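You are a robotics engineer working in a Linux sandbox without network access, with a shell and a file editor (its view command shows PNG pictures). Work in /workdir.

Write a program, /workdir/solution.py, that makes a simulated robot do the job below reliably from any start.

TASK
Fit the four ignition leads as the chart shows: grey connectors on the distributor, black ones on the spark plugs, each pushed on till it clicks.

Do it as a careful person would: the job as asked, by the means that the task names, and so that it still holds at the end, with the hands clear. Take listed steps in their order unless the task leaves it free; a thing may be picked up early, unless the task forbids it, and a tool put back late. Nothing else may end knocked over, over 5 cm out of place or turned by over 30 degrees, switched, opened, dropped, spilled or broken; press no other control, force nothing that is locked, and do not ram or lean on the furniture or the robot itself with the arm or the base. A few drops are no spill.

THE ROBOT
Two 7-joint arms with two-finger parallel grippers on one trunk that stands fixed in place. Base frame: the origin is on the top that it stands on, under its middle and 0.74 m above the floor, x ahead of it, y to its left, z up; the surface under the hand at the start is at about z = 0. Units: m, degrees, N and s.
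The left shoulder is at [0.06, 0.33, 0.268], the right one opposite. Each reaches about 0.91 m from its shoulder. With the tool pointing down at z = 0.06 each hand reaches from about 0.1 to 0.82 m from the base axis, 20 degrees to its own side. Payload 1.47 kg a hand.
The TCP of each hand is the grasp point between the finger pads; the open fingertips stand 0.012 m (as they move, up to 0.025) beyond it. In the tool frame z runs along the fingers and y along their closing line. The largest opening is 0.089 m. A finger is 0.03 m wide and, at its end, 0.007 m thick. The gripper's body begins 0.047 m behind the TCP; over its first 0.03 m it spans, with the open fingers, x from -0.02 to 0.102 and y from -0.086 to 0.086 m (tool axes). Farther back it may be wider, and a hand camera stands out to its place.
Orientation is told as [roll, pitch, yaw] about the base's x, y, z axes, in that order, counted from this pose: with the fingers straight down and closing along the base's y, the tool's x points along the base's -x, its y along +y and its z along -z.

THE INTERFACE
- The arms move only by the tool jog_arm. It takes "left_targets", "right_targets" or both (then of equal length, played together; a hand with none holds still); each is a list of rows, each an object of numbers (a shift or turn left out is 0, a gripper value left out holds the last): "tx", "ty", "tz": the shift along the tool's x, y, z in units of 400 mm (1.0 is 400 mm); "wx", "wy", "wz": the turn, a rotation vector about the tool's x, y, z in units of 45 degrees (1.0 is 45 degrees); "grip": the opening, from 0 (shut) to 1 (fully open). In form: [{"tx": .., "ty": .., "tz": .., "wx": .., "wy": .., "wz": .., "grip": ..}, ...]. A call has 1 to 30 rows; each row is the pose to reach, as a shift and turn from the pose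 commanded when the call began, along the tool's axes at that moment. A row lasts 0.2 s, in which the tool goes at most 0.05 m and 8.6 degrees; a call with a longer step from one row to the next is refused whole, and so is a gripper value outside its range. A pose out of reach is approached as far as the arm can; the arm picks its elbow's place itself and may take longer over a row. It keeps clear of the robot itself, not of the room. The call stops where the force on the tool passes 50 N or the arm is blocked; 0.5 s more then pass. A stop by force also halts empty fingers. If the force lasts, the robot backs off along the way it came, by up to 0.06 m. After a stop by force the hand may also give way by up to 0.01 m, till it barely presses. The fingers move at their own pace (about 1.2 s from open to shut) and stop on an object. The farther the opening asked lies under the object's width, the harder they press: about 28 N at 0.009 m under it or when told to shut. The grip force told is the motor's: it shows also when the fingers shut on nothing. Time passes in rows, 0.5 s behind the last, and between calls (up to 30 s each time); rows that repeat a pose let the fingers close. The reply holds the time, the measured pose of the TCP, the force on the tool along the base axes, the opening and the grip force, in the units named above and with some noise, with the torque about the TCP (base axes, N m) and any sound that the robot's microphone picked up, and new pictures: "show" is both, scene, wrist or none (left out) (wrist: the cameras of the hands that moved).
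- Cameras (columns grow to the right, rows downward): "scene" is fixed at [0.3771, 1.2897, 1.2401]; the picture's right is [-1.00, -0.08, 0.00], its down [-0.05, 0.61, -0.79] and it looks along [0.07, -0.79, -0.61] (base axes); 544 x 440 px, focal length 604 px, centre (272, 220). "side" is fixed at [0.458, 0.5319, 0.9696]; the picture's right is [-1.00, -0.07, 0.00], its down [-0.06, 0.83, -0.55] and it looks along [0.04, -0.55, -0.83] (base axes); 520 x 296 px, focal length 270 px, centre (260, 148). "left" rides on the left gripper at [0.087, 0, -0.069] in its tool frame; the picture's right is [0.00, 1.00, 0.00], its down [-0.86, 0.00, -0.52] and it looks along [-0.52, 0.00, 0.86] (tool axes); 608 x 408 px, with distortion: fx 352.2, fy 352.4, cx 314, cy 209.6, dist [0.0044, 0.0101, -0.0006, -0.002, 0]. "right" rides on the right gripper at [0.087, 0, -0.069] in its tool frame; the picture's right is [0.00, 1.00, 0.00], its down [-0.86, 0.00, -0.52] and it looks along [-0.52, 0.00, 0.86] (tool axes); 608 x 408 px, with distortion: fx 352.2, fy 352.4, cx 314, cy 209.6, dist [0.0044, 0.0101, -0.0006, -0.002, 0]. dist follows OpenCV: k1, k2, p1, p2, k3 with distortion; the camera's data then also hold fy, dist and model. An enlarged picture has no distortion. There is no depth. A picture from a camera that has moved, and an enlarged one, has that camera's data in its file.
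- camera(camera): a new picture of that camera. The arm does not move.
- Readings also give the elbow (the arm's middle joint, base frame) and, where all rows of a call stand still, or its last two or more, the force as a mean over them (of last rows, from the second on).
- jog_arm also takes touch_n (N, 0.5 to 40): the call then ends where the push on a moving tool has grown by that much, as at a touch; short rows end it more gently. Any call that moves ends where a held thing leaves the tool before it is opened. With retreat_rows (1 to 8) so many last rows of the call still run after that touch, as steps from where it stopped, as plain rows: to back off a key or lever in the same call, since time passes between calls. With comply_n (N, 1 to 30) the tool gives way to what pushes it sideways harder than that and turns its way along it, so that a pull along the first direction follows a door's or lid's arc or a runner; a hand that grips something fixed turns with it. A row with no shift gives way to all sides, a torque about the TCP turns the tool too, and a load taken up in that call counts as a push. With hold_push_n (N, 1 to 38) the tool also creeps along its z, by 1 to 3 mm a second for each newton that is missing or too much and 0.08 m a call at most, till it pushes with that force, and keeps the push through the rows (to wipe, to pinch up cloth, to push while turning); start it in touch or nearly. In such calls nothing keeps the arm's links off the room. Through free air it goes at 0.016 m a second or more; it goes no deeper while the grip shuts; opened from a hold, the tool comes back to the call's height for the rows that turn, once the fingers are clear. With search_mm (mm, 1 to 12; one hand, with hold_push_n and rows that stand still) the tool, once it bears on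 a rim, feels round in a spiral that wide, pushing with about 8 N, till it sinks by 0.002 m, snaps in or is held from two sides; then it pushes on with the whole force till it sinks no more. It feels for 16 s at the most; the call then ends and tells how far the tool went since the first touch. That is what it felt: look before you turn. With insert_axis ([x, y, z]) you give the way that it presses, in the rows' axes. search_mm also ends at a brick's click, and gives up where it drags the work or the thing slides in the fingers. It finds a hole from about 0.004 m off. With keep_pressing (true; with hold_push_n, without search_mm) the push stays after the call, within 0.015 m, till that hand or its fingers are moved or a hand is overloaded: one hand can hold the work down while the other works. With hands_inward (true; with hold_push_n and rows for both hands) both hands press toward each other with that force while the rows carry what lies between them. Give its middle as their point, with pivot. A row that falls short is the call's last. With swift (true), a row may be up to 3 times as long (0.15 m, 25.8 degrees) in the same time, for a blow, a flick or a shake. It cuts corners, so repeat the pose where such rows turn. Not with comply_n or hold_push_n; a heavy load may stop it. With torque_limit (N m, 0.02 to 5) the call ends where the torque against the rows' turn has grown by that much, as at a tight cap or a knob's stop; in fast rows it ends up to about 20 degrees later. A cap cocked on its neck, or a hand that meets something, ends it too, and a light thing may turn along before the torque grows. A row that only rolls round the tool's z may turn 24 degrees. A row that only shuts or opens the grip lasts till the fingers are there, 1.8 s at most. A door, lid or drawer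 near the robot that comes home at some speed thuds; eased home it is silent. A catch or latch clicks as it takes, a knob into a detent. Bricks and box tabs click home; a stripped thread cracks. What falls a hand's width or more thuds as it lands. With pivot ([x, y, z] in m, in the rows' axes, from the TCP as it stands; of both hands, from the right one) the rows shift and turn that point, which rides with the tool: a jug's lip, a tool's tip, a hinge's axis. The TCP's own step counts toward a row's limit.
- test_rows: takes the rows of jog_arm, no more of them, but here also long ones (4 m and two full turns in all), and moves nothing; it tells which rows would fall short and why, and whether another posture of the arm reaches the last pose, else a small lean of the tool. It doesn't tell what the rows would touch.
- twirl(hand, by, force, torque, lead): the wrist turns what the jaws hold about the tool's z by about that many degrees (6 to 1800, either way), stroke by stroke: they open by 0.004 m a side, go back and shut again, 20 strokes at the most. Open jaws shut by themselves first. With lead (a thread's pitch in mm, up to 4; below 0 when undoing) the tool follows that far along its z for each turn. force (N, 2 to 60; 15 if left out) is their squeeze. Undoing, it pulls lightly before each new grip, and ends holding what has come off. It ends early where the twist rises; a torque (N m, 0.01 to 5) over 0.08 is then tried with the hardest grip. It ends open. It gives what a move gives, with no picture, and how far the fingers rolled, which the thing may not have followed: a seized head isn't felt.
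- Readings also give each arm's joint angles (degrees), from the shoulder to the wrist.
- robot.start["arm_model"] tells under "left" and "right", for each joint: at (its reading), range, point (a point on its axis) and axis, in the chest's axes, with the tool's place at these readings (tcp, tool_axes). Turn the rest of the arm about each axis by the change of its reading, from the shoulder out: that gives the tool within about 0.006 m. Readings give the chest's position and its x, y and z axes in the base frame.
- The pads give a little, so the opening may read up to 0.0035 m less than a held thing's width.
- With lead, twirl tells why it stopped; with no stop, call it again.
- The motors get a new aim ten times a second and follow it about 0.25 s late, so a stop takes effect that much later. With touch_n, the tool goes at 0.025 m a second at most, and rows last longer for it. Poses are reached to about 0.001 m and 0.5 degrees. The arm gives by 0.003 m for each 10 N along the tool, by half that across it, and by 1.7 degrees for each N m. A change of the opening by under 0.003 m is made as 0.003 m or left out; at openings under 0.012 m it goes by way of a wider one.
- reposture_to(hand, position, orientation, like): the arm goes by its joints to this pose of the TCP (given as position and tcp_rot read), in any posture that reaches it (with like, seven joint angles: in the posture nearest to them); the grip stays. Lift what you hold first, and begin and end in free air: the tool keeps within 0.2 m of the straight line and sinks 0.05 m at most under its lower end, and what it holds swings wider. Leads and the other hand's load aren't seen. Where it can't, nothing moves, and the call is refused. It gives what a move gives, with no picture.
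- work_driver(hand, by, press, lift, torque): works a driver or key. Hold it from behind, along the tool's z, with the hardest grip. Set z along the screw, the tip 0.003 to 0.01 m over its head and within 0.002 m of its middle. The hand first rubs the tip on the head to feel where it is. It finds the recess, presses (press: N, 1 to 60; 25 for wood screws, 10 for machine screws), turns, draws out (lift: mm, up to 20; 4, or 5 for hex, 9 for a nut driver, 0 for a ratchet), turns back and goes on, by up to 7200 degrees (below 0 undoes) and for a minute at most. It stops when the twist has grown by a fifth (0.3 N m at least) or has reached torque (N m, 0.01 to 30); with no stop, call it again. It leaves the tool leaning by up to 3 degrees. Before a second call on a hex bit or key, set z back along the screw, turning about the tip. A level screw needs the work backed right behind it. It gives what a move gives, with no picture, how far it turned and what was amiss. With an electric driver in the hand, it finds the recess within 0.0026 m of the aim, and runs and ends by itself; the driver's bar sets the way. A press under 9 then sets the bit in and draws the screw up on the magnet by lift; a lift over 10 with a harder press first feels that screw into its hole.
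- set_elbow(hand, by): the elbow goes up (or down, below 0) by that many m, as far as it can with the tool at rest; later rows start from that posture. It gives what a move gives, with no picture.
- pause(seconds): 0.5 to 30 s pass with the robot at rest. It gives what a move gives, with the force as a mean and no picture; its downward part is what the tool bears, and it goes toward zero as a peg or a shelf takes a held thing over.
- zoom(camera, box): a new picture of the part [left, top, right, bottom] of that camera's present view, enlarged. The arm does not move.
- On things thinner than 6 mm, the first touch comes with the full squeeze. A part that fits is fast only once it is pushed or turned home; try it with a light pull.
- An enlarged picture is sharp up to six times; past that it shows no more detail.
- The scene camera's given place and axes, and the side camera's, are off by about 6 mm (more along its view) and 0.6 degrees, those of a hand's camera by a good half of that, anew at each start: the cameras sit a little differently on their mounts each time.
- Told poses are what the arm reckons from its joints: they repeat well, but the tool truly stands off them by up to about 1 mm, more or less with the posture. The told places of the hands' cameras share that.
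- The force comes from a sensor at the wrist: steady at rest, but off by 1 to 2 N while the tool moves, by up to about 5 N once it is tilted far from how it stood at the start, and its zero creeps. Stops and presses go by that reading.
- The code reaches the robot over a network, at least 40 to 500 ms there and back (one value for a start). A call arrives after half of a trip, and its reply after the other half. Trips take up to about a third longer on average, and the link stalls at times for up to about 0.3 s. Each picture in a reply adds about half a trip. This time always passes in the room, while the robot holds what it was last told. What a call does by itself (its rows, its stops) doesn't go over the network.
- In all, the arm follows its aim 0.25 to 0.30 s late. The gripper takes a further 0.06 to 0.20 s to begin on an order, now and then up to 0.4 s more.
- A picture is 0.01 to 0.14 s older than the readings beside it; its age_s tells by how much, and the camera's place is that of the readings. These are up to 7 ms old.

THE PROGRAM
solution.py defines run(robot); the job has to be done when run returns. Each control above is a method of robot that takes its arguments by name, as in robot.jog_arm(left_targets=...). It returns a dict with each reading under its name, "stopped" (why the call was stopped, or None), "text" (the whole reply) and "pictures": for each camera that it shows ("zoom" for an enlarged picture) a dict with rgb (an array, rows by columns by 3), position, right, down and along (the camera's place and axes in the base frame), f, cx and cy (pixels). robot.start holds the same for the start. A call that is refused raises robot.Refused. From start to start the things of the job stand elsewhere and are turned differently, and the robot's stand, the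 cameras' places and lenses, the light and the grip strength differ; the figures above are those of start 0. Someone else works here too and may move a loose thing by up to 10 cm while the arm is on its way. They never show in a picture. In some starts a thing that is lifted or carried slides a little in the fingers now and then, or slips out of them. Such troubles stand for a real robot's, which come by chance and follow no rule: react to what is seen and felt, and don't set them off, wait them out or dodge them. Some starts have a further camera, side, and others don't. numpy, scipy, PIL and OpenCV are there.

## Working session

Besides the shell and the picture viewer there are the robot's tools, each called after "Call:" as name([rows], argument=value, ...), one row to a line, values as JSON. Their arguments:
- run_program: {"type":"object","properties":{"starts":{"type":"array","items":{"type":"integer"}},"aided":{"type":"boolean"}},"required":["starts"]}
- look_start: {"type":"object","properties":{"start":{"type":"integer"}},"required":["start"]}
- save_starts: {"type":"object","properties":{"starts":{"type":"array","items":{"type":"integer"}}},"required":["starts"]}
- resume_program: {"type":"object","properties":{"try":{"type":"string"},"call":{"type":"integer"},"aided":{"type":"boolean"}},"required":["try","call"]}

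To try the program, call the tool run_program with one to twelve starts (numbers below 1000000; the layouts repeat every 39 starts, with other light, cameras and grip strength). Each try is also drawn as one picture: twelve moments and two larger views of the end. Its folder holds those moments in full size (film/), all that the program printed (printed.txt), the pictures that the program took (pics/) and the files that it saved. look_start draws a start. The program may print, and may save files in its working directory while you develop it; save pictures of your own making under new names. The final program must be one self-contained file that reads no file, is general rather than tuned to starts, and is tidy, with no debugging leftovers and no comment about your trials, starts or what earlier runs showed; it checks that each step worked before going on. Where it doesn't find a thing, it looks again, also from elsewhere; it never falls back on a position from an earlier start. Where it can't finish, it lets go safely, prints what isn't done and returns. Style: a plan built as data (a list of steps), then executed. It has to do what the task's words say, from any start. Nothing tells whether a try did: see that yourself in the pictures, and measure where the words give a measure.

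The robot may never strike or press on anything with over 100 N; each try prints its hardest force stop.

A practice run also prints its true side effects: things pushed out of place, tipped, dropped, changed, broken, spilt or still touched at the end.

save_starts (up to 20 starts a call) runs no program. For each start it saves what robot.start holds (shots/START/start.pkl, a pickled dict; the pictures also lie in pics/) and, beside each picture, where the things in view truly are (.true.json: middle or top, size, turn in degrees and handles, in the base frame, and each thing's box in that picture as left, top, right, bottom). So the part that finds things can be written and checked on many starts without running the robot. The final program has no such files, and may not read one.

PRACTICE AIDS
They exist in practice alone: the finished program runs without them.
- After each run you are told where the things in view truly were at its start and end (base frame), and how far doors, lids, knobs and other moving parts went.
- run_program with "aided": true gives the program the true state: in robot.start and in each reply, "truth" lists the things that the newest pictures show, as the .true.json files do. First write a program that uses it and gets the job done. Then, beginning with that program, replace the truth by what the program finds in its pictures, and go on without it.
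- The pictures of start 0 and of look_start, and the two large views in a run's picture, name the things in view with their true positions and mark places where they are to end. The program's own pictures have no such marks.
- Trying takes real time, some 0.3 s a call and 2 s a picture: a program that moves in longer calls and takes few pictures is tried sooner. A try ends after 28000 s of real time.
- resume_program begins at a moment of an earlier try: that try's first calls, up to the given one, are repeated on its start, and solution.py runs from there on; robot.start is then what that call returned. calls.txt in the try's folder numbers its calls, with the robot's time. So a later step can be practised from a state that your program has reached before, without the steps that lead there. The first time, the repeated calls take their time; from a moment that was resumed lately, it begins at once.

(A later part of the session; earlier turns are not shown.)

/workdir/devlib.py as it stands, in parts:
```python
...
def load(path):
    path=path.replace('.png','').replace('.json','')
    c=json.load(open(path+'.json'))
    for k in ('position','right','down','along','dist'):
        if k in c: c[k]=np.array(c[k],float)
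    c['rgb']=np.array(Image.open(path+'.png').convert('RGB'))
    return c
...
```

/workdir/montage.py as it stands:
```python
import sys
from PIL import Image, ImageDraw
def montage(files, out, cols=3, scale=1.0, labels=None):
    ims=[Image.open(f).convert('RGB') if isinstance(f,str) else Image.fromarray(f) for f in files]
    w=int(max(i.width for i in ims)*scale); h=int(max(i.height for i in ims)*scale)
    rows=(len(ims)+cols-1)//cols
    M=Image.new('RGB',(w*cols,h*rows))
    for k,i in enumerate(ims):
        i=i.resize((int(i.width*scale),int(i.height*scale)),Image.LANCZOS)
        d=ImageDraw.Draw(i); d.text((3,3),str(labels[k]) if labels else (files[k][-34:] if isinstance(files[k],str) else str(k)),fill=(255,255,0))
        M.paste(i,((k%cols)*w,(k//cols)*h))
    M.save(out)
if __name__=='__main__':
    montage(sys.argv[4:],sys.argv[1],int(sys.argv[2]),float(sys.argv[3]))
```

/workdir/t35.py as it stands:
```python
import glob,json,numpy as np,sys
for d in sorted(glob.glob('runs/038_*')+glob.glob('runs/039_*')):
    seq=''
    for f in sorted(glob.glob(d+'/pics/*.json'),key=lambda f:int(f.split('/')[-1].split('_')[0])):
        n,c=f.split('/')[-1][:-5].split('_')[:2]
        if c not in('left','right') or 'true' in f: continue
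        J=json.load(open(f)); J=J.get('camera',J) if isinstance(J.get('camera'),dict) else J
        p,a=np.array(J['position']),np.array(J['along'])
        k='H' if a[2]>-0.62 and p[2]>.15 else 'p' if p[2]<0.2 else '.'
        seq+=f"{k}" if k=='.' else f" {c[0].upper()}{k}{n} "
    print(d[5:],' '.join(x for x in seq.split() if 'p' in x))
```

```bash
cd /workdir && cp solution_039.py solution.py; cut -c1-300 runs/040_start238/log.txt; python montage.py v/m.png 2 1 $(ls runs/040_start238/pics/*.png | sort -t/ -k4 -n | tail -4)
```

```text
[182 345s] 0 right w 0.0179 F [-0.3 -0.2 -0.7] T [0.03, 0.0, 0.01] p [ 0.322 -0.045  0.426] left w 0.0156 F [0.  0.9 0.1] T [0.07, -0.04, -0.07] p [0.399 0.013 0.213]
[185 346s] 1 right w 0.0179 F [-0.3  0.  -0.7] T [0.0, -0.01, 0.01] p [ 0.324 -0.051  0.422] left w 0.0156 F [0.1 0.5 0. ] T [0.07, -0.04, -0.11] p [0.402 0.012 0.217]
[186 348s] 2 right w 0.0179 F [-0.2 -0.1 -0.9] T [0.0, 0.0, 0.02] p [ 0.326 -0.057  0.419] left w 0.0156 F [-0.2  0.5  0.3] T [0.11, -0.06, -0.07] p [0.405 0.011 0.223]
[187 349s] 3 right w 0.0179 F [-0.4 -0.2 -0.7] T [0.02, -0.04, 0.01] p [ 0.327 -0.063  0.415] left w 0.0156 F [0.  0.6 0.2] T [0.1, -0.06, -0.1] p [0.407 0.011 0.227]
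[190 351s] 4 right w 0.0179 F [-0.2 -0.1 -0.6] T [0.0, -0.03, 0.02] p [ 0.329 -0.068  0.412] left w 0.0156 F [0.2 0.5 0. ] T [0.07, -0.05, -0.14] p [0.41  0.01  0.232]
[191 352s] 5 right w 0.0179 F [-0.3  0.  -0.8] T [0.0, -0.05, 0.01] p [ 0.329 -0.074  0.408] left w 0.0156 F [0.  0.6 0. ] T [0.06, -0.05, -0.13] p [0.412 0.009 0.236]
[192 354s] 6 right w 0.0179 F [-0.3  0.1 -0.7] T [-0.02, -0.06, 0.02] p [ 0.332 -0.08   0.405] left w 0.0156 F [ 0.   0.5 -0.1] T [0.04, -0.05, -0.14] p [0.416 0.008 0.241]
[195 355s] 7 right w 0.0179 F [-0.2 -0.1 -0.6] T [0.01, -0.04, 0.01] p [ 0.332 -0.086  0.401] left w 0.0156 F [-0.4  0.2 -0.1] T [0.06, -0.07, -0.09] p [0.418 0.008 0.246]
[196 356s]     jog_arm stopped in row 4 (left hand): the held thing left the tool; the commanded pose is now the measured one []
[196 356s] 8 right w 0.0179 F [-0.6  0.  -0.8] T [-0.01, -0.06, 0.01] p [ 0.334 -0.091  0.398] left w 0.0000 F [ 0.1  0.1 -0.2] T [0.03, -0.03, -0.09] p [0.421 0.007 0.251]
```

View /workdir/v/m.png

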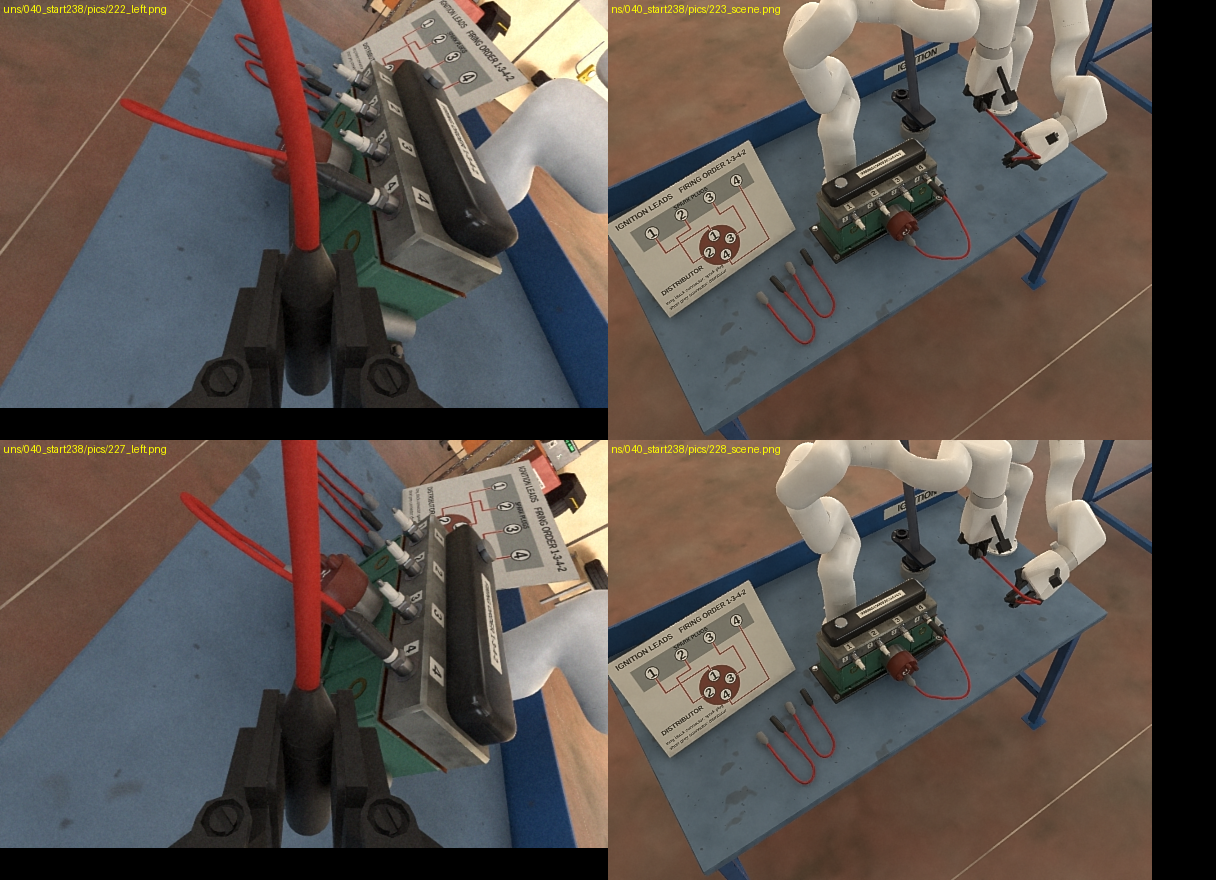

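```bash
cd /workdir && cmp solution.py runs/039_start314/solution.py && echo "solution.py is the tested file"
```

```text
solution.py is the tested file
```

Call:
run_program(starts=[391,393,395,396,397,398,399,401,402])

```text
start 391: the program ran to its end; ended at 1057 s after 592 calls; force stops 0; side effects: none; picture: runs/041_start391/film.png
truly, at the start (base frame, m): red ignition lead middle [0.649, -0.391, 0.005]; short grey connector middle [0.59, -0.474, 0.01], turned 135.0 degrees; long black connector middle [0.544, -0.441, 0.009], turned 135.0 degrees; red ignition lead middle [0.64, -0.248, 0.005]; short grey connector middle [0.625, -0.351, 0.01], turned 156.0 degrees; long black connector middle [0.569, -0.338, 0.009], turned 156.0 degrees; red ignition lead middle [0.235, 0.121, 0.005]; short grey connector middle [0.242, 0.017, 0.01], turned 168.0 degrees; long black connector middle [0.186, 0.018, 0.009], turned 168.0 degrees; red ignition lead middle [0.141, 0.01, 0.005]
truly, at the end (base frame, m): red ignition lead middle [0.566, -0.076, 0.119]; short grey connector middle [0.495, -0.111, 0.075], turned 135.0 degrees; long black connector middle [0.473, -0.149, 0.15], turned 135.0 degrees; red ignition lead middle [0.58, -0.09, 0.131]; short grey connector middle [0.476, -0.091, 0.103], turned 133.0 degrees; long black connector middle [0.529, -0.206, 0.151], turned 136.0 degrees; red ignition lead middle [0.479, 0.013, 0.096]; short grey connector middle [0.475, -0.091, 0.048], turned 132.0 degrees; long black connector middle [0.359, -0.037, 0.15], turned 135.0 degrees; red ignition lead middle [0.483, 0.005, 0.118]; long black connector middle [0.416, -0.093, 0.15], turned 135.0 degrees
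All four leads are fitted.

start 393: the program ran to its end; ended at 1147 s after 591 calls; force stops 0; side effects: none; picture: runs/041_start393/film.png
truly, at the start (base frame, m): red ignition lead middle [0.805, -0.34, 0.005]; short grey connector middle [0.754, -0.431, 0.01], turned 135.0 degrees; long black connector middle [0.707, -0.399, 0.009], turned 136.0 degrees; red ignition lead middle [0.783, -0.21, 0.005]; short grey connector middle [0.728, -0.299, 0.01], turned 133.0 degrees; long black connector middle [0.683, -0.265, 0.009], turned 133.0 degrees; red ignition lead middle [0.353, 0.179, 0.005]; short grey connector middle [0.32, 0.08, 0.01], turned 146.0 degrees; long black connector middle [0.268, 0.103, 0.009], turned 146.0 degrees; red ignition lead middle [0.165, 0.183, 0.005]; short grey connector middle [0.125, 0.087, 0.01], turned 142.0 degrees; long black connector middle [0.075, 0.113, 0.009], turned 142.0 degrees; wiring chart middle [0.572, -0.59, 0.133], turned 146.0 degrees
truly, at the end (base frame, m): red ignition lead middle [0.611, -0.057, 0.134]; short grey connector middle [0.511, -0.055, 0.104], turned 132.0 degrees; long black connector middle [0.564, -0.171, 0.15], turned 136.0 degrees; red ignition lead middle [0.6, -0.045, 0.122]; short grey connector middle [0.53, -0.075, 0.075], turned 133.0 degrees; long black connector middle [0.508, -0.115, 0.15], turned 135.0 degrees; red ignition lead middle [0.535, 0.033, 0.119]; short grey connector middle [0.49, -0.036, 0.075], turned 135.0 degrees; long black connector middle [0.451, -0.058, 0.15], turned 135.0 degrees; red ignition lead middle [0.514, 0.049, 0.097]; short grey connector middle [0.51, -0.055, 0.048], turned 135.0 degrees; long black connector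 middle [0.395, -0.002, 0.15], turned 135.0 degrees; wiring chart middle [0.572, -0.59, 0.133], turned 146.0 degrees
All four leads are fitted.

start 395: the program ran to its end; ended at 997 s after 534 calls; force stops 0; side effects: none; picture: runs/041_start395/film.png
truly, at the start (base frame, m): red ignition lead middle [0.72, -0.389, 0.005]; short grey connector middle [0.669, -0.48, 0.01], turned 135.0 degrees; long black connector middle [0.622, -0.447, 0.009], turned 135.0 degrees; red ignition lead middle [0.669, -0.266, 0.005]; short grey connector middle [0.635, -0.364, 0.01], turned 146.0 degrees; long black connector middle [0.583, -0.341, 0.009], turned 146.0 degrees; red ignition lead middle [0.296, 0.154, 0.005]; short grey connector middle [0.239, 0.067, 0.01], turned 131.0 degrees; long black connector middle [0.194, 0.102, 0.009], turned 131.0 degrees; red ignition lead middle [0.141, 0.075, 0.005]
truly, at the end (base frame, m): red ignition lead middle [0.575, -0.085, 0.132]; short grey connector middle [0.475, -0.091, 0.103], turned 134.0 degrees; long black connector middle [0.529, -0.206, 0.151], turned 136.0 degrees; red ignition lead middle [0.561, -0.068, 0.124]; short grey connector middle [0.495, -0.111, 0.075], turned 134.0 degrees; long black connector middle [0.472, -0.15, 0.15], turned 135.0 degrees; red ignition lead middle [0.479, 0.014, 0.097]; short grey connector middle [0.475, -0.091, 0.048], turned 135.0 degrees; long black connector middle [0.359, -0.037, 0.15], turned 135.0 degrees; red ignition lead middle [0.487, 0.004, 0.126]; long black connector middle [0.416, -0.093, 0.15], turned 135.0 degrees; wiring chart middle [0.411, -0.642, 0.133], turned 139.0 degrees
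All four leads are fitted.

start 396: the program ran to its end; ended at 1065 s after 565 calls; force stops 0; side effects: none; picture: runs/041_start396/film.png
truly, at the start (base frame, m): red ignition lead middle [0.38, -0.726, 0.005]; short grey connector middle [0.279, -0.753, 0.01], turned 89.0 degrees; long black connector middle [0.27, -0.697, 0.009], turned 89.0 degrees; red ignition lead middle [0.454, -0.545, 0.005]; short grey connector middle [0.371, -0.608, 0.01], turned 111.0 degrees; long black connector middle [0.341, -0.559, 0.009], turned 111.0 degrees; red ignition lead middle [0.351, 0.004, 0.005]; short grey connector middle [0.251, -0.026, 0.01], turned 91.0 degrees; long black connector middle [0.24, 0.029, 0.009], turned 91.0 degrees; red ignition lead middle [0.425, 0.126, 0.005]; short grey connector middle [0.322, 0.105, 0.01], turned 86.0 degrees; long black connector middle [0.316, 0.162, 0.009], turned 86.0 degrees; wiring chart middle [-0.081, -0.702, 0.133], turned 94.0 degrees
truly, at the end (base frame, m): red ignition lead middle [0.447, -0.367, 0.133]; short grey connector middle [0.372, -0.3, 0.104], turned 88.0 degrees; long black connector middle [0.328, -0.42, 0.151], turned 90.0 degrees; red ignition lead middle [0.449, -0.346, 0.124]; short grey connector middle [0.372, -0.328, 0.075], turned 89.0 degrees; long black connector middle [0.328, -0.34, 0.15], turned 90.0 degrees; red ignition lead middle [0.451, -0.256, 0.117]; short grey connector middle [0.372, -0.272, 0.076], turned 88.0 degrees; long black connector middle [0.328, -0.26, 0.15], turned 90.0 degrees; red ignition lead middle [0.449, -0.228, 0.095]; short grey connector middle [0.372, -0.3, 0.048], turned 91.0 degrees; long black connector middle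 [0.328, -0.18, 0.149], turned 88.0 degrees
All four leads are fitted.

start 397: the program ran to its end; ended at 1112 s after 614 calls; force stops 0; side effects: none; picture: runs/041_start397/film.png
truly, at the start (base frame, m): red ignition lead middle [0.742, -0.362, 0.005]; short grey connector middle [0.704, -0.46, 0.01], turned 143.0 degrees; long black connector middle [0.653, -0.435, 0.009], turned 143.0 degrees; red ignition lead middle [0.645, -0.302, 0.005]; short grey connector middle [0.608, -0.4, 0.01], turned 143.0 degrees; long black connector middle [0.557, -0.374, 0.009], turned 144.0 degrees; red ignition lead middle [0.229, 0.088, 0.005]; short grey connector middle [0.212, -0.015, 0.01], turned 155.0 degrees; long black connector middle [0.157, 0.0, 0.009], turned 155.0 degrees; red ignition lead middle [0.104, 0.186, 0.005]; short grey connector middle [0.092, 0.083, 0.01], turned 157.0 degrees; long black connector middle [0.036, 0.095, 0.009], turned 157.0 degrees
truly, at the end (base frame, m): red ignition lead middle [0.575, -0.091, 0.132]; short grey connector middle [0.476, -0.091, 0.104], turned 132.0 degrees; long black connector middle [0.529, -0.206, 0.151], turned 135.0 degrees; red ignition lead middle [0.568, -0.081, 0.118]; short grey connector middle [0.495, -0.111, 0.075], turned 134.0 degrees; long black connector middle [0.472, -0.15, 0.15], turned 135.0 degrees; red ignition lead middle [0.498, 0.0, 0.117]; short grey connector middle [0.455, -0.071, 0.075], turned 135.0 degrees; long black connector middle [0.416, -0.093, 0.15], turned 135.0 degrees; red ignition lead middle [0.479, 0.014, 0.097]; short grey connector middle [0.475, -0.091, 0.047], turned 135.0 degrees; long black connector middle [0.359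, -0.037, 0.15], turned 135.0 degrees; wiring chart middle [0.441, -0.647, 0.133], turned 132.0 degrees
grey connector on tower 3: the black connector slipped out of the left hand
All four leads are fitted.

start 398: the program ran to its end; ended at 1036 s after 593 calls; force stops 0; side effects: none; picture: runs/041_start398/film.png
truly, at the start (base frame, m): red ignition lead middle [0.757, -0.439, 0.005]; short grey connector middle [0.692, -0.521, 0.01], turned 126.0 degrees; long black connector middle [0.651, -0.481, 0.009], turned 126.0 degrees; red ignition lead middle [0.708, -0.33, 0.005]; short grey connector middle [0.62, -0.386, 0.01], turned 107.0 degrees; long black connector middle [0.595, -0.335, 0.009], turned 107.0 degrees; red ignition lead middle [0.323, 0.204, 0.005]; short grey connector middle [0.29, 0.105, 0.01], turned 146.0 degrees; long black connector middle [0.238, 0.128, 0.009], turned 146.0 degrees; red ignition lead middle [0.131, 0.004, 0.005]; short grey connector middle [0.125, -0.1, 0.01], turned 161.0 degrees; long black connector middle [0.069, -0.092, 0.009], turned 161.0 degrees
truly, at the end (base frame, m): red ignition lead middle [0.575, -0.091, 0.132]; short grey connector middle [0.475, -0.091, 0.103], turned 133.0 degrees; long black connector middle [0.529, -0.206, 0.151], turned 135.0 degrees; red ignition lead middle [0.568, -0.081, 0.118]; short grey connector middle [0.495, -0.111, 0.075], turned 134.0 degrees; long black connector middle [0.472, -0.15, 0.15], turned 135.0 degrees; red ignition lead middle [0.478, 0.014, 0.096]; short grey connector middle [0.475, -0.091, 0.047], turned 136.0 degrees; long black connector middle [0.359, -0.037, 0.15], turned 135.0 degrees; red ignition lead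 middle [0.497, -0.002, 0.116]; short grey connector middle [0.455, -0.071, 0.076], turned 134.0 degrees; long black connector middle [0.416, -0.093, 0.15], turned 135.0 degrees; wiring chart middle [0.48, -0.647, 0.133], turned 119.0 degrees
All four leads are fitted.

start 399: the program ran to its end; ended at 1355 s after 649 calls; force stops 0; side effects: none; picture: runs/041_start399/film.png
truly, at the start (base frame, m): red ignition lead middle [0.744, -0.357, 0.005]; short grey connector middle [0.685, -0.443, 0.01], turned 130.0 degrees; long black connector middle [0.642, -0.406, 0.009], turned 130.0 degrees; red ignition lead middle [0.696, -0.219, 0.005]; short grey connector middle [0.639, -0.306, 0.01], turned 131.0 degrees; long black connector middle [0.594, -0.27, 0.009], turned 131.0 degrees; red ignition lead middle [0.236, 0.081, 0.005]; short grey connector middle [0.152, 0.019, 0.01], turned 111.0 degrees; long black connector middle [0.122, 0.067, 0.009], turned 111.0 degrees; red ignition lead middle [0.23, 0.251, 0.005]; short grey connector middle [0.176, 0.162, 0.01], turned 133.0 degrees; long black connector middle [0.131, 0.195, 0.009], turned 133.0 degrees; wiring chart middle [0.42, -0.535, 0.133], turned 154.0 degrees
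truly, at the end (base frame, m): red ignition lead middle [0.564, -0.009, 0.121]; short grey connector middle [0.495, -0.04, 0.075], turned 133.0 degrees; long black connector middle [0.472, -0.079, 0.15], turned 135.0 degrees; red ignition lead middle [0.5, 0.068, 0.119]; short grey connector middle [0.455, 0.0, 0.075], turned 135.0 degrees; long black connector middle [0.416, -0.023, 0.15], turned 135.0 degrees; red ignition lead middle [0.575, -0.021, 0.134]; short grey connector middle [0.475, -0.021, 0.103], turned 133.0 degrees; long black connector middle [0.529, -0.136, 0.15], turned 135.0 degrees; red ignition lead middle [0.479, 0.085, 0.097]; short grey connector middle [0.475, -0.02, 0.048], turned 136.0 degrees; long black connector middle [0.359, 0.034, 0.15], turned 135.0 degrees; wiring chart middle [0.42, -0.535, 0.133], turned 154.0 degrees
All four leads are fitted.

start 401: the program ran to its end; ended at 1055 s after 565 calls; force stops 0; side effects: none; picture: runs/041_start401/film.png
truly, at the start (base frame, m): red ignition lead middle [0.793, -0.386, 0.006]; short grey connector middle [0.711, -0.451, 0.01], turned 113.0 degrees; long black connector middle [0.679, -0.4, 0.01], turned 110.0 degrees; red ignition lead middle [0.676, -0.398, 0.005]; short grey connector middle [0.581, -0.443, 0.01], turned 100.0 degrees; long black connector middle [0.562, -0.39, 0.009], turned 100.0 degrees; red ignition lead middle [0.295, 0.193, 0.005]; short grey connector middle [0.297, 0.088, 0.01], turned 166.0 degrees; long black connector middle [0.24, 0.092, 0.009], turned 166.0 degrees; red ignition lead middle [0.211, 0.266, 0.005]; short grey connector middle [0.158, 0.176, 0.01], turned 134.0 degrees; long black connector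 middle [0.112, 0.21, 0.009], turned 134.0 degrees
truly, at the end (base frame, m): red ignition lead middle [0.575, -0.091, 0.132]; short grey connector middle [0.475, -0.091, 0.103], turned 133.0 degrees; long black connector middle [0.529, -0.206, 0.151], turned 135.0 degrees; red ignition lead middle [0.568, -0.081, 0.118]; short grey connector middle [0.495, -0.111, 0.075], turned 134.0 degrees; long black connector middle [0.472, -0.15, 0.15], turned 135.0 degrees; red ignition lead middle [0.479, 0.014, 0.097]; short grey connector middle [0.475, -0.091, 0.048], turned 135.0 degrees; long black connector middle [0.359, -0.037, 0.15], turned 135.0 degrees; red ignition lead middle [0.5, -0.002, 0.118]; short grey connector middle [0.455, -0.071, 0.075], turned 135.0 degrees; long black connector middle [0.416, -0.093, 0.15], turned 135.0 degrees; wiring chart middle [0.426, -0.589, 0.133], turned 155.0 degrees
All four leads are fitted.

start 402: the program ran to its end; ended at 1404 s after 737 calls; force stops 0; side effects: none; picture: runs/041_start402/film.png
truly, at the start (base frame, m): red ignition lead middle [0.811, -0.368, 0.005]; short grey connector middle [0.716, -0.411, 0.01], turned 99.0 degrees; long black connector middle [0.697, -0.357, 0.009], turned 99.0 degrees; red ignition lead middle [0.699, -0.232, 0.005]; short grey connector middle [0.612, -0.291, 0.01], turned 108.0 degrees; long black connector middle [0.585, -0.24, 0.009], turned 108.0 degrees; red ignition lead middle [0.324, 0.101, 0.005]; short grey connector middle [0.243, 0.035, 0.01], turned 113.0 degrees; long black connector middle [0.212, 0.083, 0.009], turned 114.0 degrees; red ignition lead middle [0.231, 0.25, 0.005]; short grey connector middle [0.149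, 0.184, 0.01], turned 113.0 degrees; long black connector middle [0.118, 0.232, 0.009], turned 113.0 degrees; wiring chart middle [0.492, -0.641, 0.133], turned 131.0 degrees
truly, at the end (base frame, m): red ignition lead middle [0.575, -0.092, 0.131]; short grey connector middle [0.475, -0.091, 0.104], turned 132.0 degrees; long black connector middle [0.529, -0.207, 0.15], turned 135.0 degrees; red ignition lead middle [0.568, -0.083, 0.119]; short grey connector middle [0.495, -0.111, 0.075], turned 133.0 degrees; long black connector middle [0.472, -0.15, 0.15], turned 135.0 degrees; red ignition lead middle [0.498, -0.002, 0.115]; short grey connector middle [0.455, -0.071, 0.076], turned 133.0 degrees; long black connector middle [0.416, -0.093, 0.149], turned 135.0 degrees; red ignition lead middle [0.478, 0.013, 0.093]; short grey connector middle [0.475, -0.091, 0.047], turned 134.0 degrees; long black connector middle [0.359, -0.037, 0.149], turned 135.0 degrees; wiring chart middle [0.492, -0.641, 0.133], turned 131.0 degrees
grey connector on tower 1: the grey connector slipped out of the right hand
All four leads are fitted.
```

```bash
cd /workdir; cat > t36.py <<'EOF'
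import glob,json,sys,numpy as np
from PIL import Image
from montage import montage
ims=[];labs=[]
for d in sys.argv[1:]:
    fs=sorted(glob.glob(d+'/pics/*_right.png'),key=lambda f:int(f.split('/')[-1].split('_')[0]))
    f=fs[-1]
    for g in fs[::-1]:
        J=json.load(open(g[:-3]+'json'))
        if abs(J['along'][2]+.707)<.02 and min(abs(np.degrees(np.arctan2(-J['along'][1],-J['along'][0]))-h) for h in(0,45))<3: f=g; break
    ims.append(np.array(Image.open(f).convert('RGB'))[0:300,60:560]); labs.append(f[9:])
montage(ims,'v/ends.png',3,0.8,labs)
EOF
python t36.py runs/041_*
```

```text
(no output)
```

View /workdir/v/ends.png

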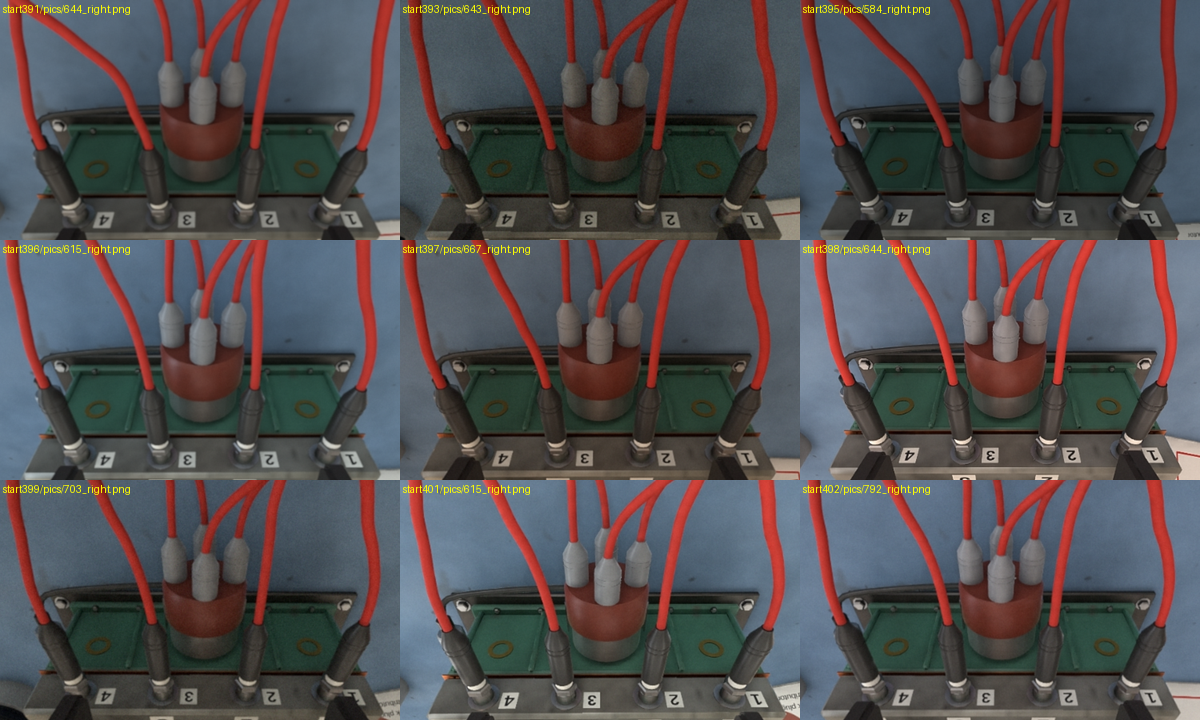

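Call:
run_program(starts=[403,404,406,407,409,411,412,413,414])

```text
start 403: the program ran to its end; ended at 1576 s after 849 calls; force stops 0; side effects: none; picture: runs/042_start403/film.png
truly, at the start (base frame, m): red ignition lead middle [0.759, -0.389, 0.005]; short grey connector middle [0.743, -0.489, 0.01], turned 162.0 degrees; long black connector middle [0.687, -0.481, 0.009], turned 162.0 degrees; red ignition lead middle [0.772, -0.276, 0.005]; short grey connector middle [0.721, -0.367, 0.01], turned 135.0 degrees; long black connector middle [0.674, -0.335, 0.009], turned 135.0 degrees; red ignition lead middle [0.261, 0.083, 0.005]; short grey connector middle [0.25, -0.021, 0.01], turned 158.0 degrees; long black connector middle [0.194, -0.01, 0.009], turned 158.0 degrees; red ignition lead middle [0.192, 0.142, 0.005]; short grey connector middle [0.143, 0.05, 0.01], turned 136.0 degrees; long black connector middle [0.095, 0.082, 0.009], turned 136.0 degrees
truly, at the end (base frame, m): red ignition lead middle [0.609, -0.126, 0.131]; short grey connector middle [0.51, -0.126, 0.104], turned 132.0 degrees; long black connector middle [0.564, -0.242, 0.15], turned 135.0 degrees; red ignition lead middle [0.601, -0.117, 0.121]; short grey connector middle [0.53, -0.146, 0.076], turned 132.0 degrees; long black connector middle [0.508, -0.185, 0.15], turned 136.0 degrees; red ignition lead middle [0.533, -0.038, 0.117]; short grey connector middle [0.49, -0.107, 0.076], turned 134.0 degrees; long black connector middle [0.451, -0.129, 0.15], turned 135.0 degrees; red ignition lead middle [0.514, -0.022, 0.096]; short grey connector middle [0.51, -0.126, 0.047], turned 135.0 degrees; long black connector middle [0.394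, -0.072, 0.15], turned 135.0 degrees; wiring chart middle [0.581, -0.683, 0.133], turned 143.0 degrees
grey connector on tower 3: the black connector slipped out of the left hand
grey connector on tower 2: the grey connector slipped out of the right hand
grey connector on tower 2: the grey connector slipped out of the right hand
grey connector on tower 2: the grey connector slipped out of the right hand
All four leads are fitted.

start 404: the program ran to its end; ended at 1056 s after 565 calls; force stops 0; side effects: none; picture: runs/042_start404/film.png
truly, at the start (base frame, m): red ignition lead middle [0.779, -0.394, 0.005]; short grey connector middle [0.686, -0.441, 0.01], turned 102.0 degrees; long black connector middle [0.665, -0.389, 0.009], turned 102.0 degrees; red ignition lead middle [0.718, -0.173, 0.005]; short grey connector middle [0.682, -0.271, 0.01], turned 145.0 degrees; long black connector middle [0.631, -0.247, 0.009], turned 145.0 degrees; red ignition lead middle [0.281, 0.225, 0.005]; short grey connector middle [0.291, 0.121, 0.01], turned 170.0 degrees; long black connector middle [0.234, 0.121, 0.009], turned 170.0 degrees; red ignition lead middle [0.141, 0.178, 0.005]; short grey connector middle [0.09, 0.087, 0.01], turned 135.0 degrees; long black connector middle [0.043, 0.12, 0.009], turned 135.0 degrees; wiring chart middle [0.469, -0.488, 0.133], turned 142.0 degrees
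truly, at the end (base frame, m): red ignition lead middle [0.575, -0.02, 0.132]; short grey connector middle [0.476, -0.02, 0.104], turned 132.0 degrees; long black connector middle [0.529, -0.136, 0.151], turned 135.0 degrees; red ignition lead middle [0.569, -0.011, 0.118]; short grey connector middle [0.495, -0.04, 0.075], turned 134.0 degrees; long black connector middle [0.472, -0.079, 0.15], turned 135.0 degrees; red ignition lead middle [0.479, 0.084, 0.098]; short grey connector middle [0.475, -0.02, 0.047], turned 135.0 degrees; long black connector middle [0.359, 0.034, 0.15], turned 136.0 degrees; red ignition lead middle [0.5, 0.068, 0.118]; short grey connector middle [0.455, -0.001, 0.075], turned 135.0 degrees; long black connector middle [0.416, -0.023, 0.15], turned 135.0 degrees; wiring chart middle [0.469, -0.488, 0.133], turned 142.0 degrees
All four leads are fitted.

start 406: the program ran to its end; ended at 1166 s after 676 calls; force stops 0; side effects: none; picture: runs/042_start406/film.png
truly, at the start (base frame, m): red ignition lead middle [0.755, -0.405, 0.005]; short grey connector middle [0.666, -0.459, 0.01], turned 106.0 degrees; long black connector middle [0.641, -0.408, 0.009], turned 106.0 degrees; red ignition lead middle [0.679, -0.145, 0.005]; short grey connector middle [0.683, -0.249, 0.01], turned 166.0 degrees; long black connector middle [0.626, -0.245, 0.009], turned 166.0 degrees; red ignition lead middle [0.234, 0.096, 0.005]; long black connector middle [0.135, 0.04, 0.009], turned 134.0 degrees; red ignition lead middle [0.184, 0.213, 0.005]; short grey connector middle [0.099, 0.153, 0.01], turned 109.0 degrees; long black connector middle [0.071, 0.203, 0.009], turned 109.0 degrees
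truly, at the end (base frame, m): red ignition lead middle [0.566, -0.012, 0.121]; short grey connector middle [0.495, -0.04, 0.075], turned 133.0 degrees; long black connector middle [0.472, -0.079, 0.15], turned 135.0 degrees; red ignition lead middle [0.5, 0.069, 0.118]; short grey connector middle [0.455, 0.0, 0.076], turned 135.0 degrees; long black connector middle [0.416, -0.023, 0.15], turned 135.0 degrees; red ignition lead middle [0.576, -0.021, 0.132]; short grey connector middle [0.476, -0.02, 0.104], turned 132.0 degrees; long black connector middle [0.529, -0.135, 0.15], turned 135.0 degrees; red ignition lead middle [0.479, 0.084, 0.096]; short grey connector middle [0.475, -0.02, 0.047], turned 135.0 degrees; long black connector middle [0.359, 0.034, 0.15], turned 134.0 degrees; wiring chart middle [0.468, -0.551, 0.133], turned 148.0 degrees
All four leads are fitted.

start 407: the program ran to its end; ended at 1099 s after 603 calls; force stops 0; side effects: none; picture: runs/042_start407/film.png
truly, at the start (base frame, m): red ignition lead middle [0.794, -0.385, 0.005]; short grey connector middle [0.707, -0.444, 0.01], turned 108.0 degrees; long black connector middle [0.68, -0.394, 0.009], turned 109.0 degrees; red ignition lead middle [0.691, -0.241, 0.005]; short grey connector middle [0.642, -0.332, 0.01], turned 136.0 degrees; long black connector middle [0.594, -0.301, 0.009], turned 136.0 degrees; red ignition lead middle [0.215, 0.114, 0.005]; short grey connector middle [0.18, 0.021, 0.01], turned 152.0 degrees; long black connector middle [0.125, 0.039, 0.009], turned 152.0 degrees; red ignition lead middle [0.28, 0.227, 0.005]; short grey connector middle [0.201, 0.158, 0.01], turned 116.0 degrees; long black connector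 middle [0.168, 0.204, 0.009], turned 116.0 degrees
truly, at the end (base frame, m): red ignition lead middle [0.61, -0.055, 0.13]; short grey connector middle [0.51, -0.056, 0.103], turned 133.0 degrees; long black connector middle [0.564, -0.171, 0.149], turned 136.0 degrees; red ignition lead middle [0.604, -0.046, 0.117]; short grey connector middle [0.53, -0.075, 0.075], turned 134.0 degrees; long black connector middle [0.508, -0.115, 0.15], turned 135.0 degrees; red ignition lead middle [0.519, 0.044, 0.096]; short grey connector middle [0.51, -0.055, 0.048], turned 135.0 degrees; long black connector middle [0.395, -0.001, 0.149], turned 133.0 degrees; red ignition lead middle [0.535, 0.034, 0.119]; short grey connector middle [0.491, -0.036, 0.076], turned 135.0 degrees; long black connector middle [0.451, -0.058, 0.15], turned 135.0 degrees; wiring chart middle [0.454, -0.549, 0.133], turned 136.0 degrees
grey connector on tower 4: the grey connector slipped out of the right hand
All four leads are fitted.

start 409: the program ran to its end; ended at 1020 s after 532 calls; force stops 0; side effects: none; picture: runs/042_start409/film.png
truly, at the start (base frame, m): red ignition lead middle [0.741, -0.222, 0.005]; short grey connector middle [0.731, -0.326, 0.01], turned 158.0 degrees; long black connector middle [0.675, -0.315, 0.009], turned 159.0 degrees; red ignition lead middle [0.656, -0.06, 0.005]; short grey connector middle [0.603, -0.15, 0.01], turned 134.0 degrees; long black connector middle [0.557, -0.117, 0.009], turned 134.0 degrees; red ignition lead middle [0.286, 0.282, 0.005]; short grey connector middle [0.285, 0.178, 0.01], turned 164.0 degrees; long black connector middle [0.228, 0.184, 0.009], turned 164.0 degrees; red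 ignition lead middle [0.179, 0.211, 0.005]; short grey connector middle [0.103, 0.133, 0.01], turned 103.0 degrees; long black connector middle [0.08, 0.185, 0.009], turned 103.0 degrees
truly, at the end (base frame, m): red ignition lead middle [0.575, -0.02, 0.132]; short grey connector middle [0.475, -0.02, 0.103], turned 132.0 degrees; long black connector middle [0.529, -0.136, 0.151], turned 135.0 degrees; red ignition lead middle [0.568, -0.01, 0.118]; short grey connector middle [0.495, -0.04, 0.075], turned 134.0 degrees; long black connector middle [0.472, -0.079, 0.15], turned 135.0 degrees; red ignition lead middle [0.5, 0.069, 0.119]; short grey connector middle [0.455, 0.0, 0.075], turned 135.0 degrees; long black connector middle [0.416, -0.023, 0.15], turned 135.0 degrees; red ignition lead middle [0.467, 0.091, 0.098]; short grey connector middle [0.475, -0.02, 0.048], turned 135.0 degrees; long black connector middle [0.359, 0.034, 0.15], turned 135.0 degrees; wiring chart middle [0.477, -0.479, 0.133], turned 144.0 degrees
All four leads are fitted.

start 411: the program ran to its end; ended at 1071 s after 569 calls; force stops 0; side effects: none; picture: runs/042_start411/film.png
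truly, at the start (base frame, m): red ignition lead middle [0.728, -0.346, 0.005]; short grey connector middle [0.723, -0.45, 0.01], turned 162.0 degrees; long black connector middle [0.666, -0.442, 0.009], turned 162.0 degrees; red ignition lead middle [0.727, -0.176, 0.005]; short grey connector middle [0.635, -0.227, 0.01], turned 103.0 degrees; long black connector middle [0.612, -0.174, 0.009], turned 104.0 degrees; red ignition lead middle [0.445, 0.142, 0.005]; short grey connector middle [0.373, 0.067, 0.01], turned 121.0 degrees; long black connector middle [0.336, 0.11, 0.009], turned 121.0 degrees; red ignition lead middle [0.327, 0.212, 0.005]; short grey connector middle [0.275, 0.121, 0.01], turned 135.0 degrees; long black connector middle [0.228, 0.154, 0.009], turned 135.0 degrees
truly, at the end (base frame, m): red ignition lead middle [0.61, -0.049, 0.133]; short grey connector middle [0.51, -0.056, 0.103], turned 134.0 degrees; long black connector middle [0.564, -0.171, 0.151], turned 136.0 degrees; red ignition lead middle [0.597, -0.032, 0.125]; short grey connector middle [0.531, -0.075, 0.075], turned 134.0 degrees; long black connector middle [0.508, -0.114, 0.15], turned 135.0 degrees; red ignition lead middle [0.535, 0.033, 0.119]; short grey connector middle [0.49, -0.036, 0.075], turned 135.0 degrees; long black connector middle [0.451, -0.058, 0.15], turned 135.0 degrees; red ignition lead middle [0.479, 0.044, 0.074]; short grey connector middle [0.51, -0.055, 0.047], turned 136.0 degrees; long black connector middle [0.395, -0.001, 0.151], turned 135.0 degrees; wiring chart middle [0.521, -0.585, 0.133], turned 151.0 degrees
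grey connector on tower 1: the black connector slipped out of the left hand
All four leads are fitted.

start 412: the program ran to its end; ended at 1094 s after 566 calls; force stops 0; side effects: none; picture: runs/042_start412/film.png
truly, at the start (base frame, m): red ignition lead middle [0.767, -0.29, 0.005]; short grey connector middle [0.733, -0.389, 0.01], turned 145.0 degrees; long black connector middle [0.681, -0.366, 0.009], turned 146.0 degrees; red ignition lead middle [0.746, -0.174, 0.005]; short grey connector middle [0.66, -0.234, 0.01], turned 109.0 degrees; long black connector middle [0.632, -0.184, 0.009], turned 109.0 degrees; red ignition lead middle [0.372, 0.166, 0.005]; short grey connector middle [0.32, 0.075, 0.01], turned 134.0 degrees; long black connector middle [0.273, 0.108, 0.009], turned 135.0 degrees; red ignition lead middle [0.24, 0.225, 0.005]; short grey connector middle [0.162, 0.155, 0.01], turned 116.0 degrees; long black connector middle [0.129, 0.201, 0.009], turned 116.0 degrees
truly, at the end (base frame, m): red ignition lead middle [0.575, -0.021, 0.133]; short grey connector middle [0.475, -0.02, 0.104], turned 133.0 degrees; long black connector middle [0.529, -0.135, 0.15], turned 135.0 degrees; red ignition lead middle [0.565, -0.012, 0.122]; short grey connector middle [0.495, -0.04, 0.076], turned 132.0 degrees; long black connector middle [0.472, -0.079, 0.15], turned 135.0 degrees; red ignition lead middle [0.479, 0.084, 0.098]; short grey connector middle [0.475, -0.02, 0.047], turned 135.0 degrees; long black connector middle [0.359, 0.034, 0.151], turned 136.0 degrees; red ignition lead middle [0.5, 0.069, 0.119]; short grey connector middle [0.455, 0.0, 0.075], turned 135.0 degrees; long black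 connector middle [0.416, -0.023, 0.15], turned 135.0 degrees; wiring chart middle [0.567, -0.541, 0.133], turned 131.0 degrees
All four leads are fitted.

start 413: the program ran to its end; ended at 1185 s after 569 calls; force stops 0; side effects: none; picture: runs/042_start413/film.png
truly, at the start (base frame, m): red ignition lead middle [0.74, -0.26, 0.005]; short grey connector middle [0.682, -0.347, 0.01], turned 131.0 degrees; long black connector middle [0.638, -0.312, 0.009], turned 131.0 degrees; red ignition lead middle [0.653, -0.139, 0.005]; short grey connector middle [0.605, -0.232, 0.01], turned 137.0 degrees; long black connector middle [0.557, -0.201, 0.009], turned 137.0 degrees; red ignition lead middle [0.301, 0.208, 0.005]; short grey connector middle [0.265, 0.11, 0.01], turned 144.0 degrees; long black connector middle [0.213, 0.134, 0.009], turned 144.0 degrees; red ignition lead middle [0.182, 0.197, 0.005]; short grey connector middle [0.099, 0.133, 0.01], turned 112.0 degrees; long black connector middle [0.069, 0.181, 0.009], turned 112.0 degrees
truly, at the end (base frame, m): red ignition lead middle [0.575, -0.091, 0.132]; short grey connector middle [0.475, -0.091, 0.103], turned 133.0 degrees; long black connector middle [0.529, -0.206, 0.151], turned 135.0 degrees; red ignition lead middle [0.568, -0.081, 0.118]; short grey connector middle [0.495, -0.111, 0.075], turned 134.0 degrees; long black connector middle [0.472, -0.15, 0.15], turned 135.0 degrees; red ignition lead middle [0.479, 0.014, 0.097]; short grey connector middle [0.475, -0.09, 0.048], turned 136.0 degrees; long black connector middle [0.359, -0.037, 0.15], turned 135.0 degrees; red ignition lead middle [0.5, -0.002, 0.118]; long black connector middle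 [0.416, -0.093, 0.15], turned 135.0 degrees; wiring chart middle [0.483, -0.67, 0.133], turned 130.0 degrees
All four leads are fitted.

start 414: the program ran to its end; ended at 1036 s after 556 calls; force stops 0; side effects: none; picture: runs/042_start414/film.png
truly, at the start (base frame, m): red ignition lead middle [0.82, -0.419, 0.005]; short grey connector middle [0.774, -0.513, 0.01], turned 138.0 degrees; long black connector middle [0.725, -0.483, 0.009], turned 138.0 degrees; red ignition lead middle [0.678, -0.315, 0.005]; short grey connector middle [0.643, -0.413, 0.01], turned 145.0 degrees; long black connector middle [0.591, -0.389, 0.009], turned 145.0 degrees; red ignition lead middle [0.223, 0.031, 0.005]; short grey connector middle [0.181, -0.06, 0.01], turned 146.0 degrees; long black connector middle [0.128, -0.037, 0.009], turned 147.0 degrees; red ignition lead middle [0.269, 0.129, 0.005]; short grey connector middle [0.184, 0.068, 0.01], turned 110.0 degrees; long black connector middle [0.155, 0.117, 0.009], turned 110.0 degrees
truly, at the end (base frame, m): red ignition lead middle [0.611, -0.126, 0.13]; short grey connector middle [0.511, -0.126, 0.104], turned 132.0 degrees; long black connector middle [0.564, -0.242, 0.149], turned 136.0 degrees; red ignition lead middle [0.604, -0.117, 0.117]; short grey connector middle [0.53, -0.146, 0.075], turned 134.0 degrees; long black connector middle [0.508, -0.185, 0.15], turned 135.0 degrees; red ignition lead middle [0.519, -0.025, 0.098]; short grey connector middle [0.51, -0.126, 0.048], turned 136.0 degrees; red ignition lead middle [0.535, -0.037, 0.118]; short grey connector middle [0.49, -0.106, 0.075], turned 135.0 degrees; long black connector middle [0.451,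 -0.129, 0.15], turned 134.0 degrees; wiring chart middle [0.62, -0.65, 0.133], turned 135.0 degrees
All four leads are fitted.
```

```bash
cd /workdir; python t36.py runs/042_*; grep -n pause runs/042_start403/calls.txt; sed -i "s/glob.glob('runs\/038_\*')+glob.glob('runs\/039_\*')/sys.argv[1:]/; s/f\" {c\[0\].upper()}{k}{n} \"/f\" {c[0].upper()}{k}{n}({p[0]:.2f},{p[1]:.2f},{p[2]:.2f}) \"/" t35.py; python t35.py runs/038_start3{12,22,43,44} runs/039_start316 runs/041_start{397,402} runs/042_start4{03,07,11}
```

```text
213:213 408.9 s pause
419:419 799.6 s pause
488:488 925.0 s pause
038_start312 Rp080(0.29,0.08,0.16) Rp168(0.61,0.05,0.10) Rp268(0.73,-0.14,0.12) Rp339(0.58,0.06,0.14) Rp420(0.80,-0.39,0.14) Rp503(0.64,0.02,0.12) Rp651(0.25,0.12,0.15)
038_start322 Rp070(0.25,0.09,0.12) Rp107(0.58,0.08,0.11) Rp198(0.34,0.18,0.15) Rp260(0.56,0.10,0.13) Rp349(0.76,-0.24,0.12) Rp384(0.60,0.05,0.13) Rp465(0.70,-0.07,0.15)
038_start343 Rp070(0.46,0.15,0.12) Rp134(0.65,0.01,0.10) Rp217(0.26,0.18,0.12) Rp249(0.62,0.03,0.13) Rp397(0.83,-0.26,0.15) Rp463(0.67,-0.02,0.12) Rp644(0.80,-0.17,0.15) Rp699(0.39,0.13,0.15)
038_start344 Rp079(0.24,0.14,0.12) Rp116(0.51,-0.20,0.11) Rp155(0.52,-0.20,0.10) Rp255(0.50,-0.58,0.12) Rp291(0.51,-0.17,0.14) Rp371(0.38,-0.47,0.12) Rp428(0.52,-0.24,0.12) Lp562(0.29,0.07,0.15) Rp686(0.52,-0.20,0.15)
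039_start316 Rp071(0.48,-0.05,0.12) Rp108(0.51,-0.30,0.11) Rp193(0.27,0.01,0.12) Rp262(0.51,-0.27,0.14) Rp379(0.41,-0.71,0.12) Rp445(0.51,-0.34,0.13) Rp546(0.37,-0.62,0.12) Rp581(0.50,-0.30,0.17)
041_start397 Rp080(0.15,0.21,0.12) Rp117(0.57,0.01,0.11) Rp199(0.28,0.14,0.15) Rp301(0.56,0.03,0.13) Rp393(0.69,-0.29,0.12) Rp428(0.60,-0.03,0.14) Rp511(0.79,-0.34,0.15) Rp574(0.58,0.01,0.16)
041_start402 Rp070(0.28,0.24,0.12) Rp139(0.58,0.01,0.10) Rp221(0.38,0.09,0.15) Rp282(0.56,0.03,0.13) Rp367(0.74,-0.25,0.12) Rp425(0.60,-0.02,0.13) Rp567(0.79,-0.34,0.15) Rp623(0.32,0.14,0.14) Rp700(0.58,0.01,0.15)
042_start403 Rp069(0.24,0.15,0.12) Rp130(0.61,-0.02,0.10) Rp214(0.31,0.11,0.15) Rp310(0.59,-0.00,0.12) Rp410(0.78,-0.35,0.15) Rp581(0.81,-0.26,0.15) Rp644(0.64,-0.05,0.13) Rp755(0.36,0.09,0.15)
042_start407 Rp067(0.25,0.14,0.12) Rp136(0.61,0.05,0.10) Rp234(0.33,0.21,0.12) Rp265(0.59,0.06,0.14) Rp363(0.74,-0.24,0.12) Rp398(0.64,0.01,0.14) Rp477(0.84,-0.39,0.15)
042_start411 Rp070(0.38,0.21,0.12) Rp107(0.61,0.04,0.11) Rp190(0.49,0.13,0.12) Rp228(0.59,0.06,0.13) Rp318(0.77,-0.20,0.12) Rp353(0.64,0.01,0.14) Rp459(0.77,-0.32,0.12) Rp528(0.60,0.04,0.18)
```

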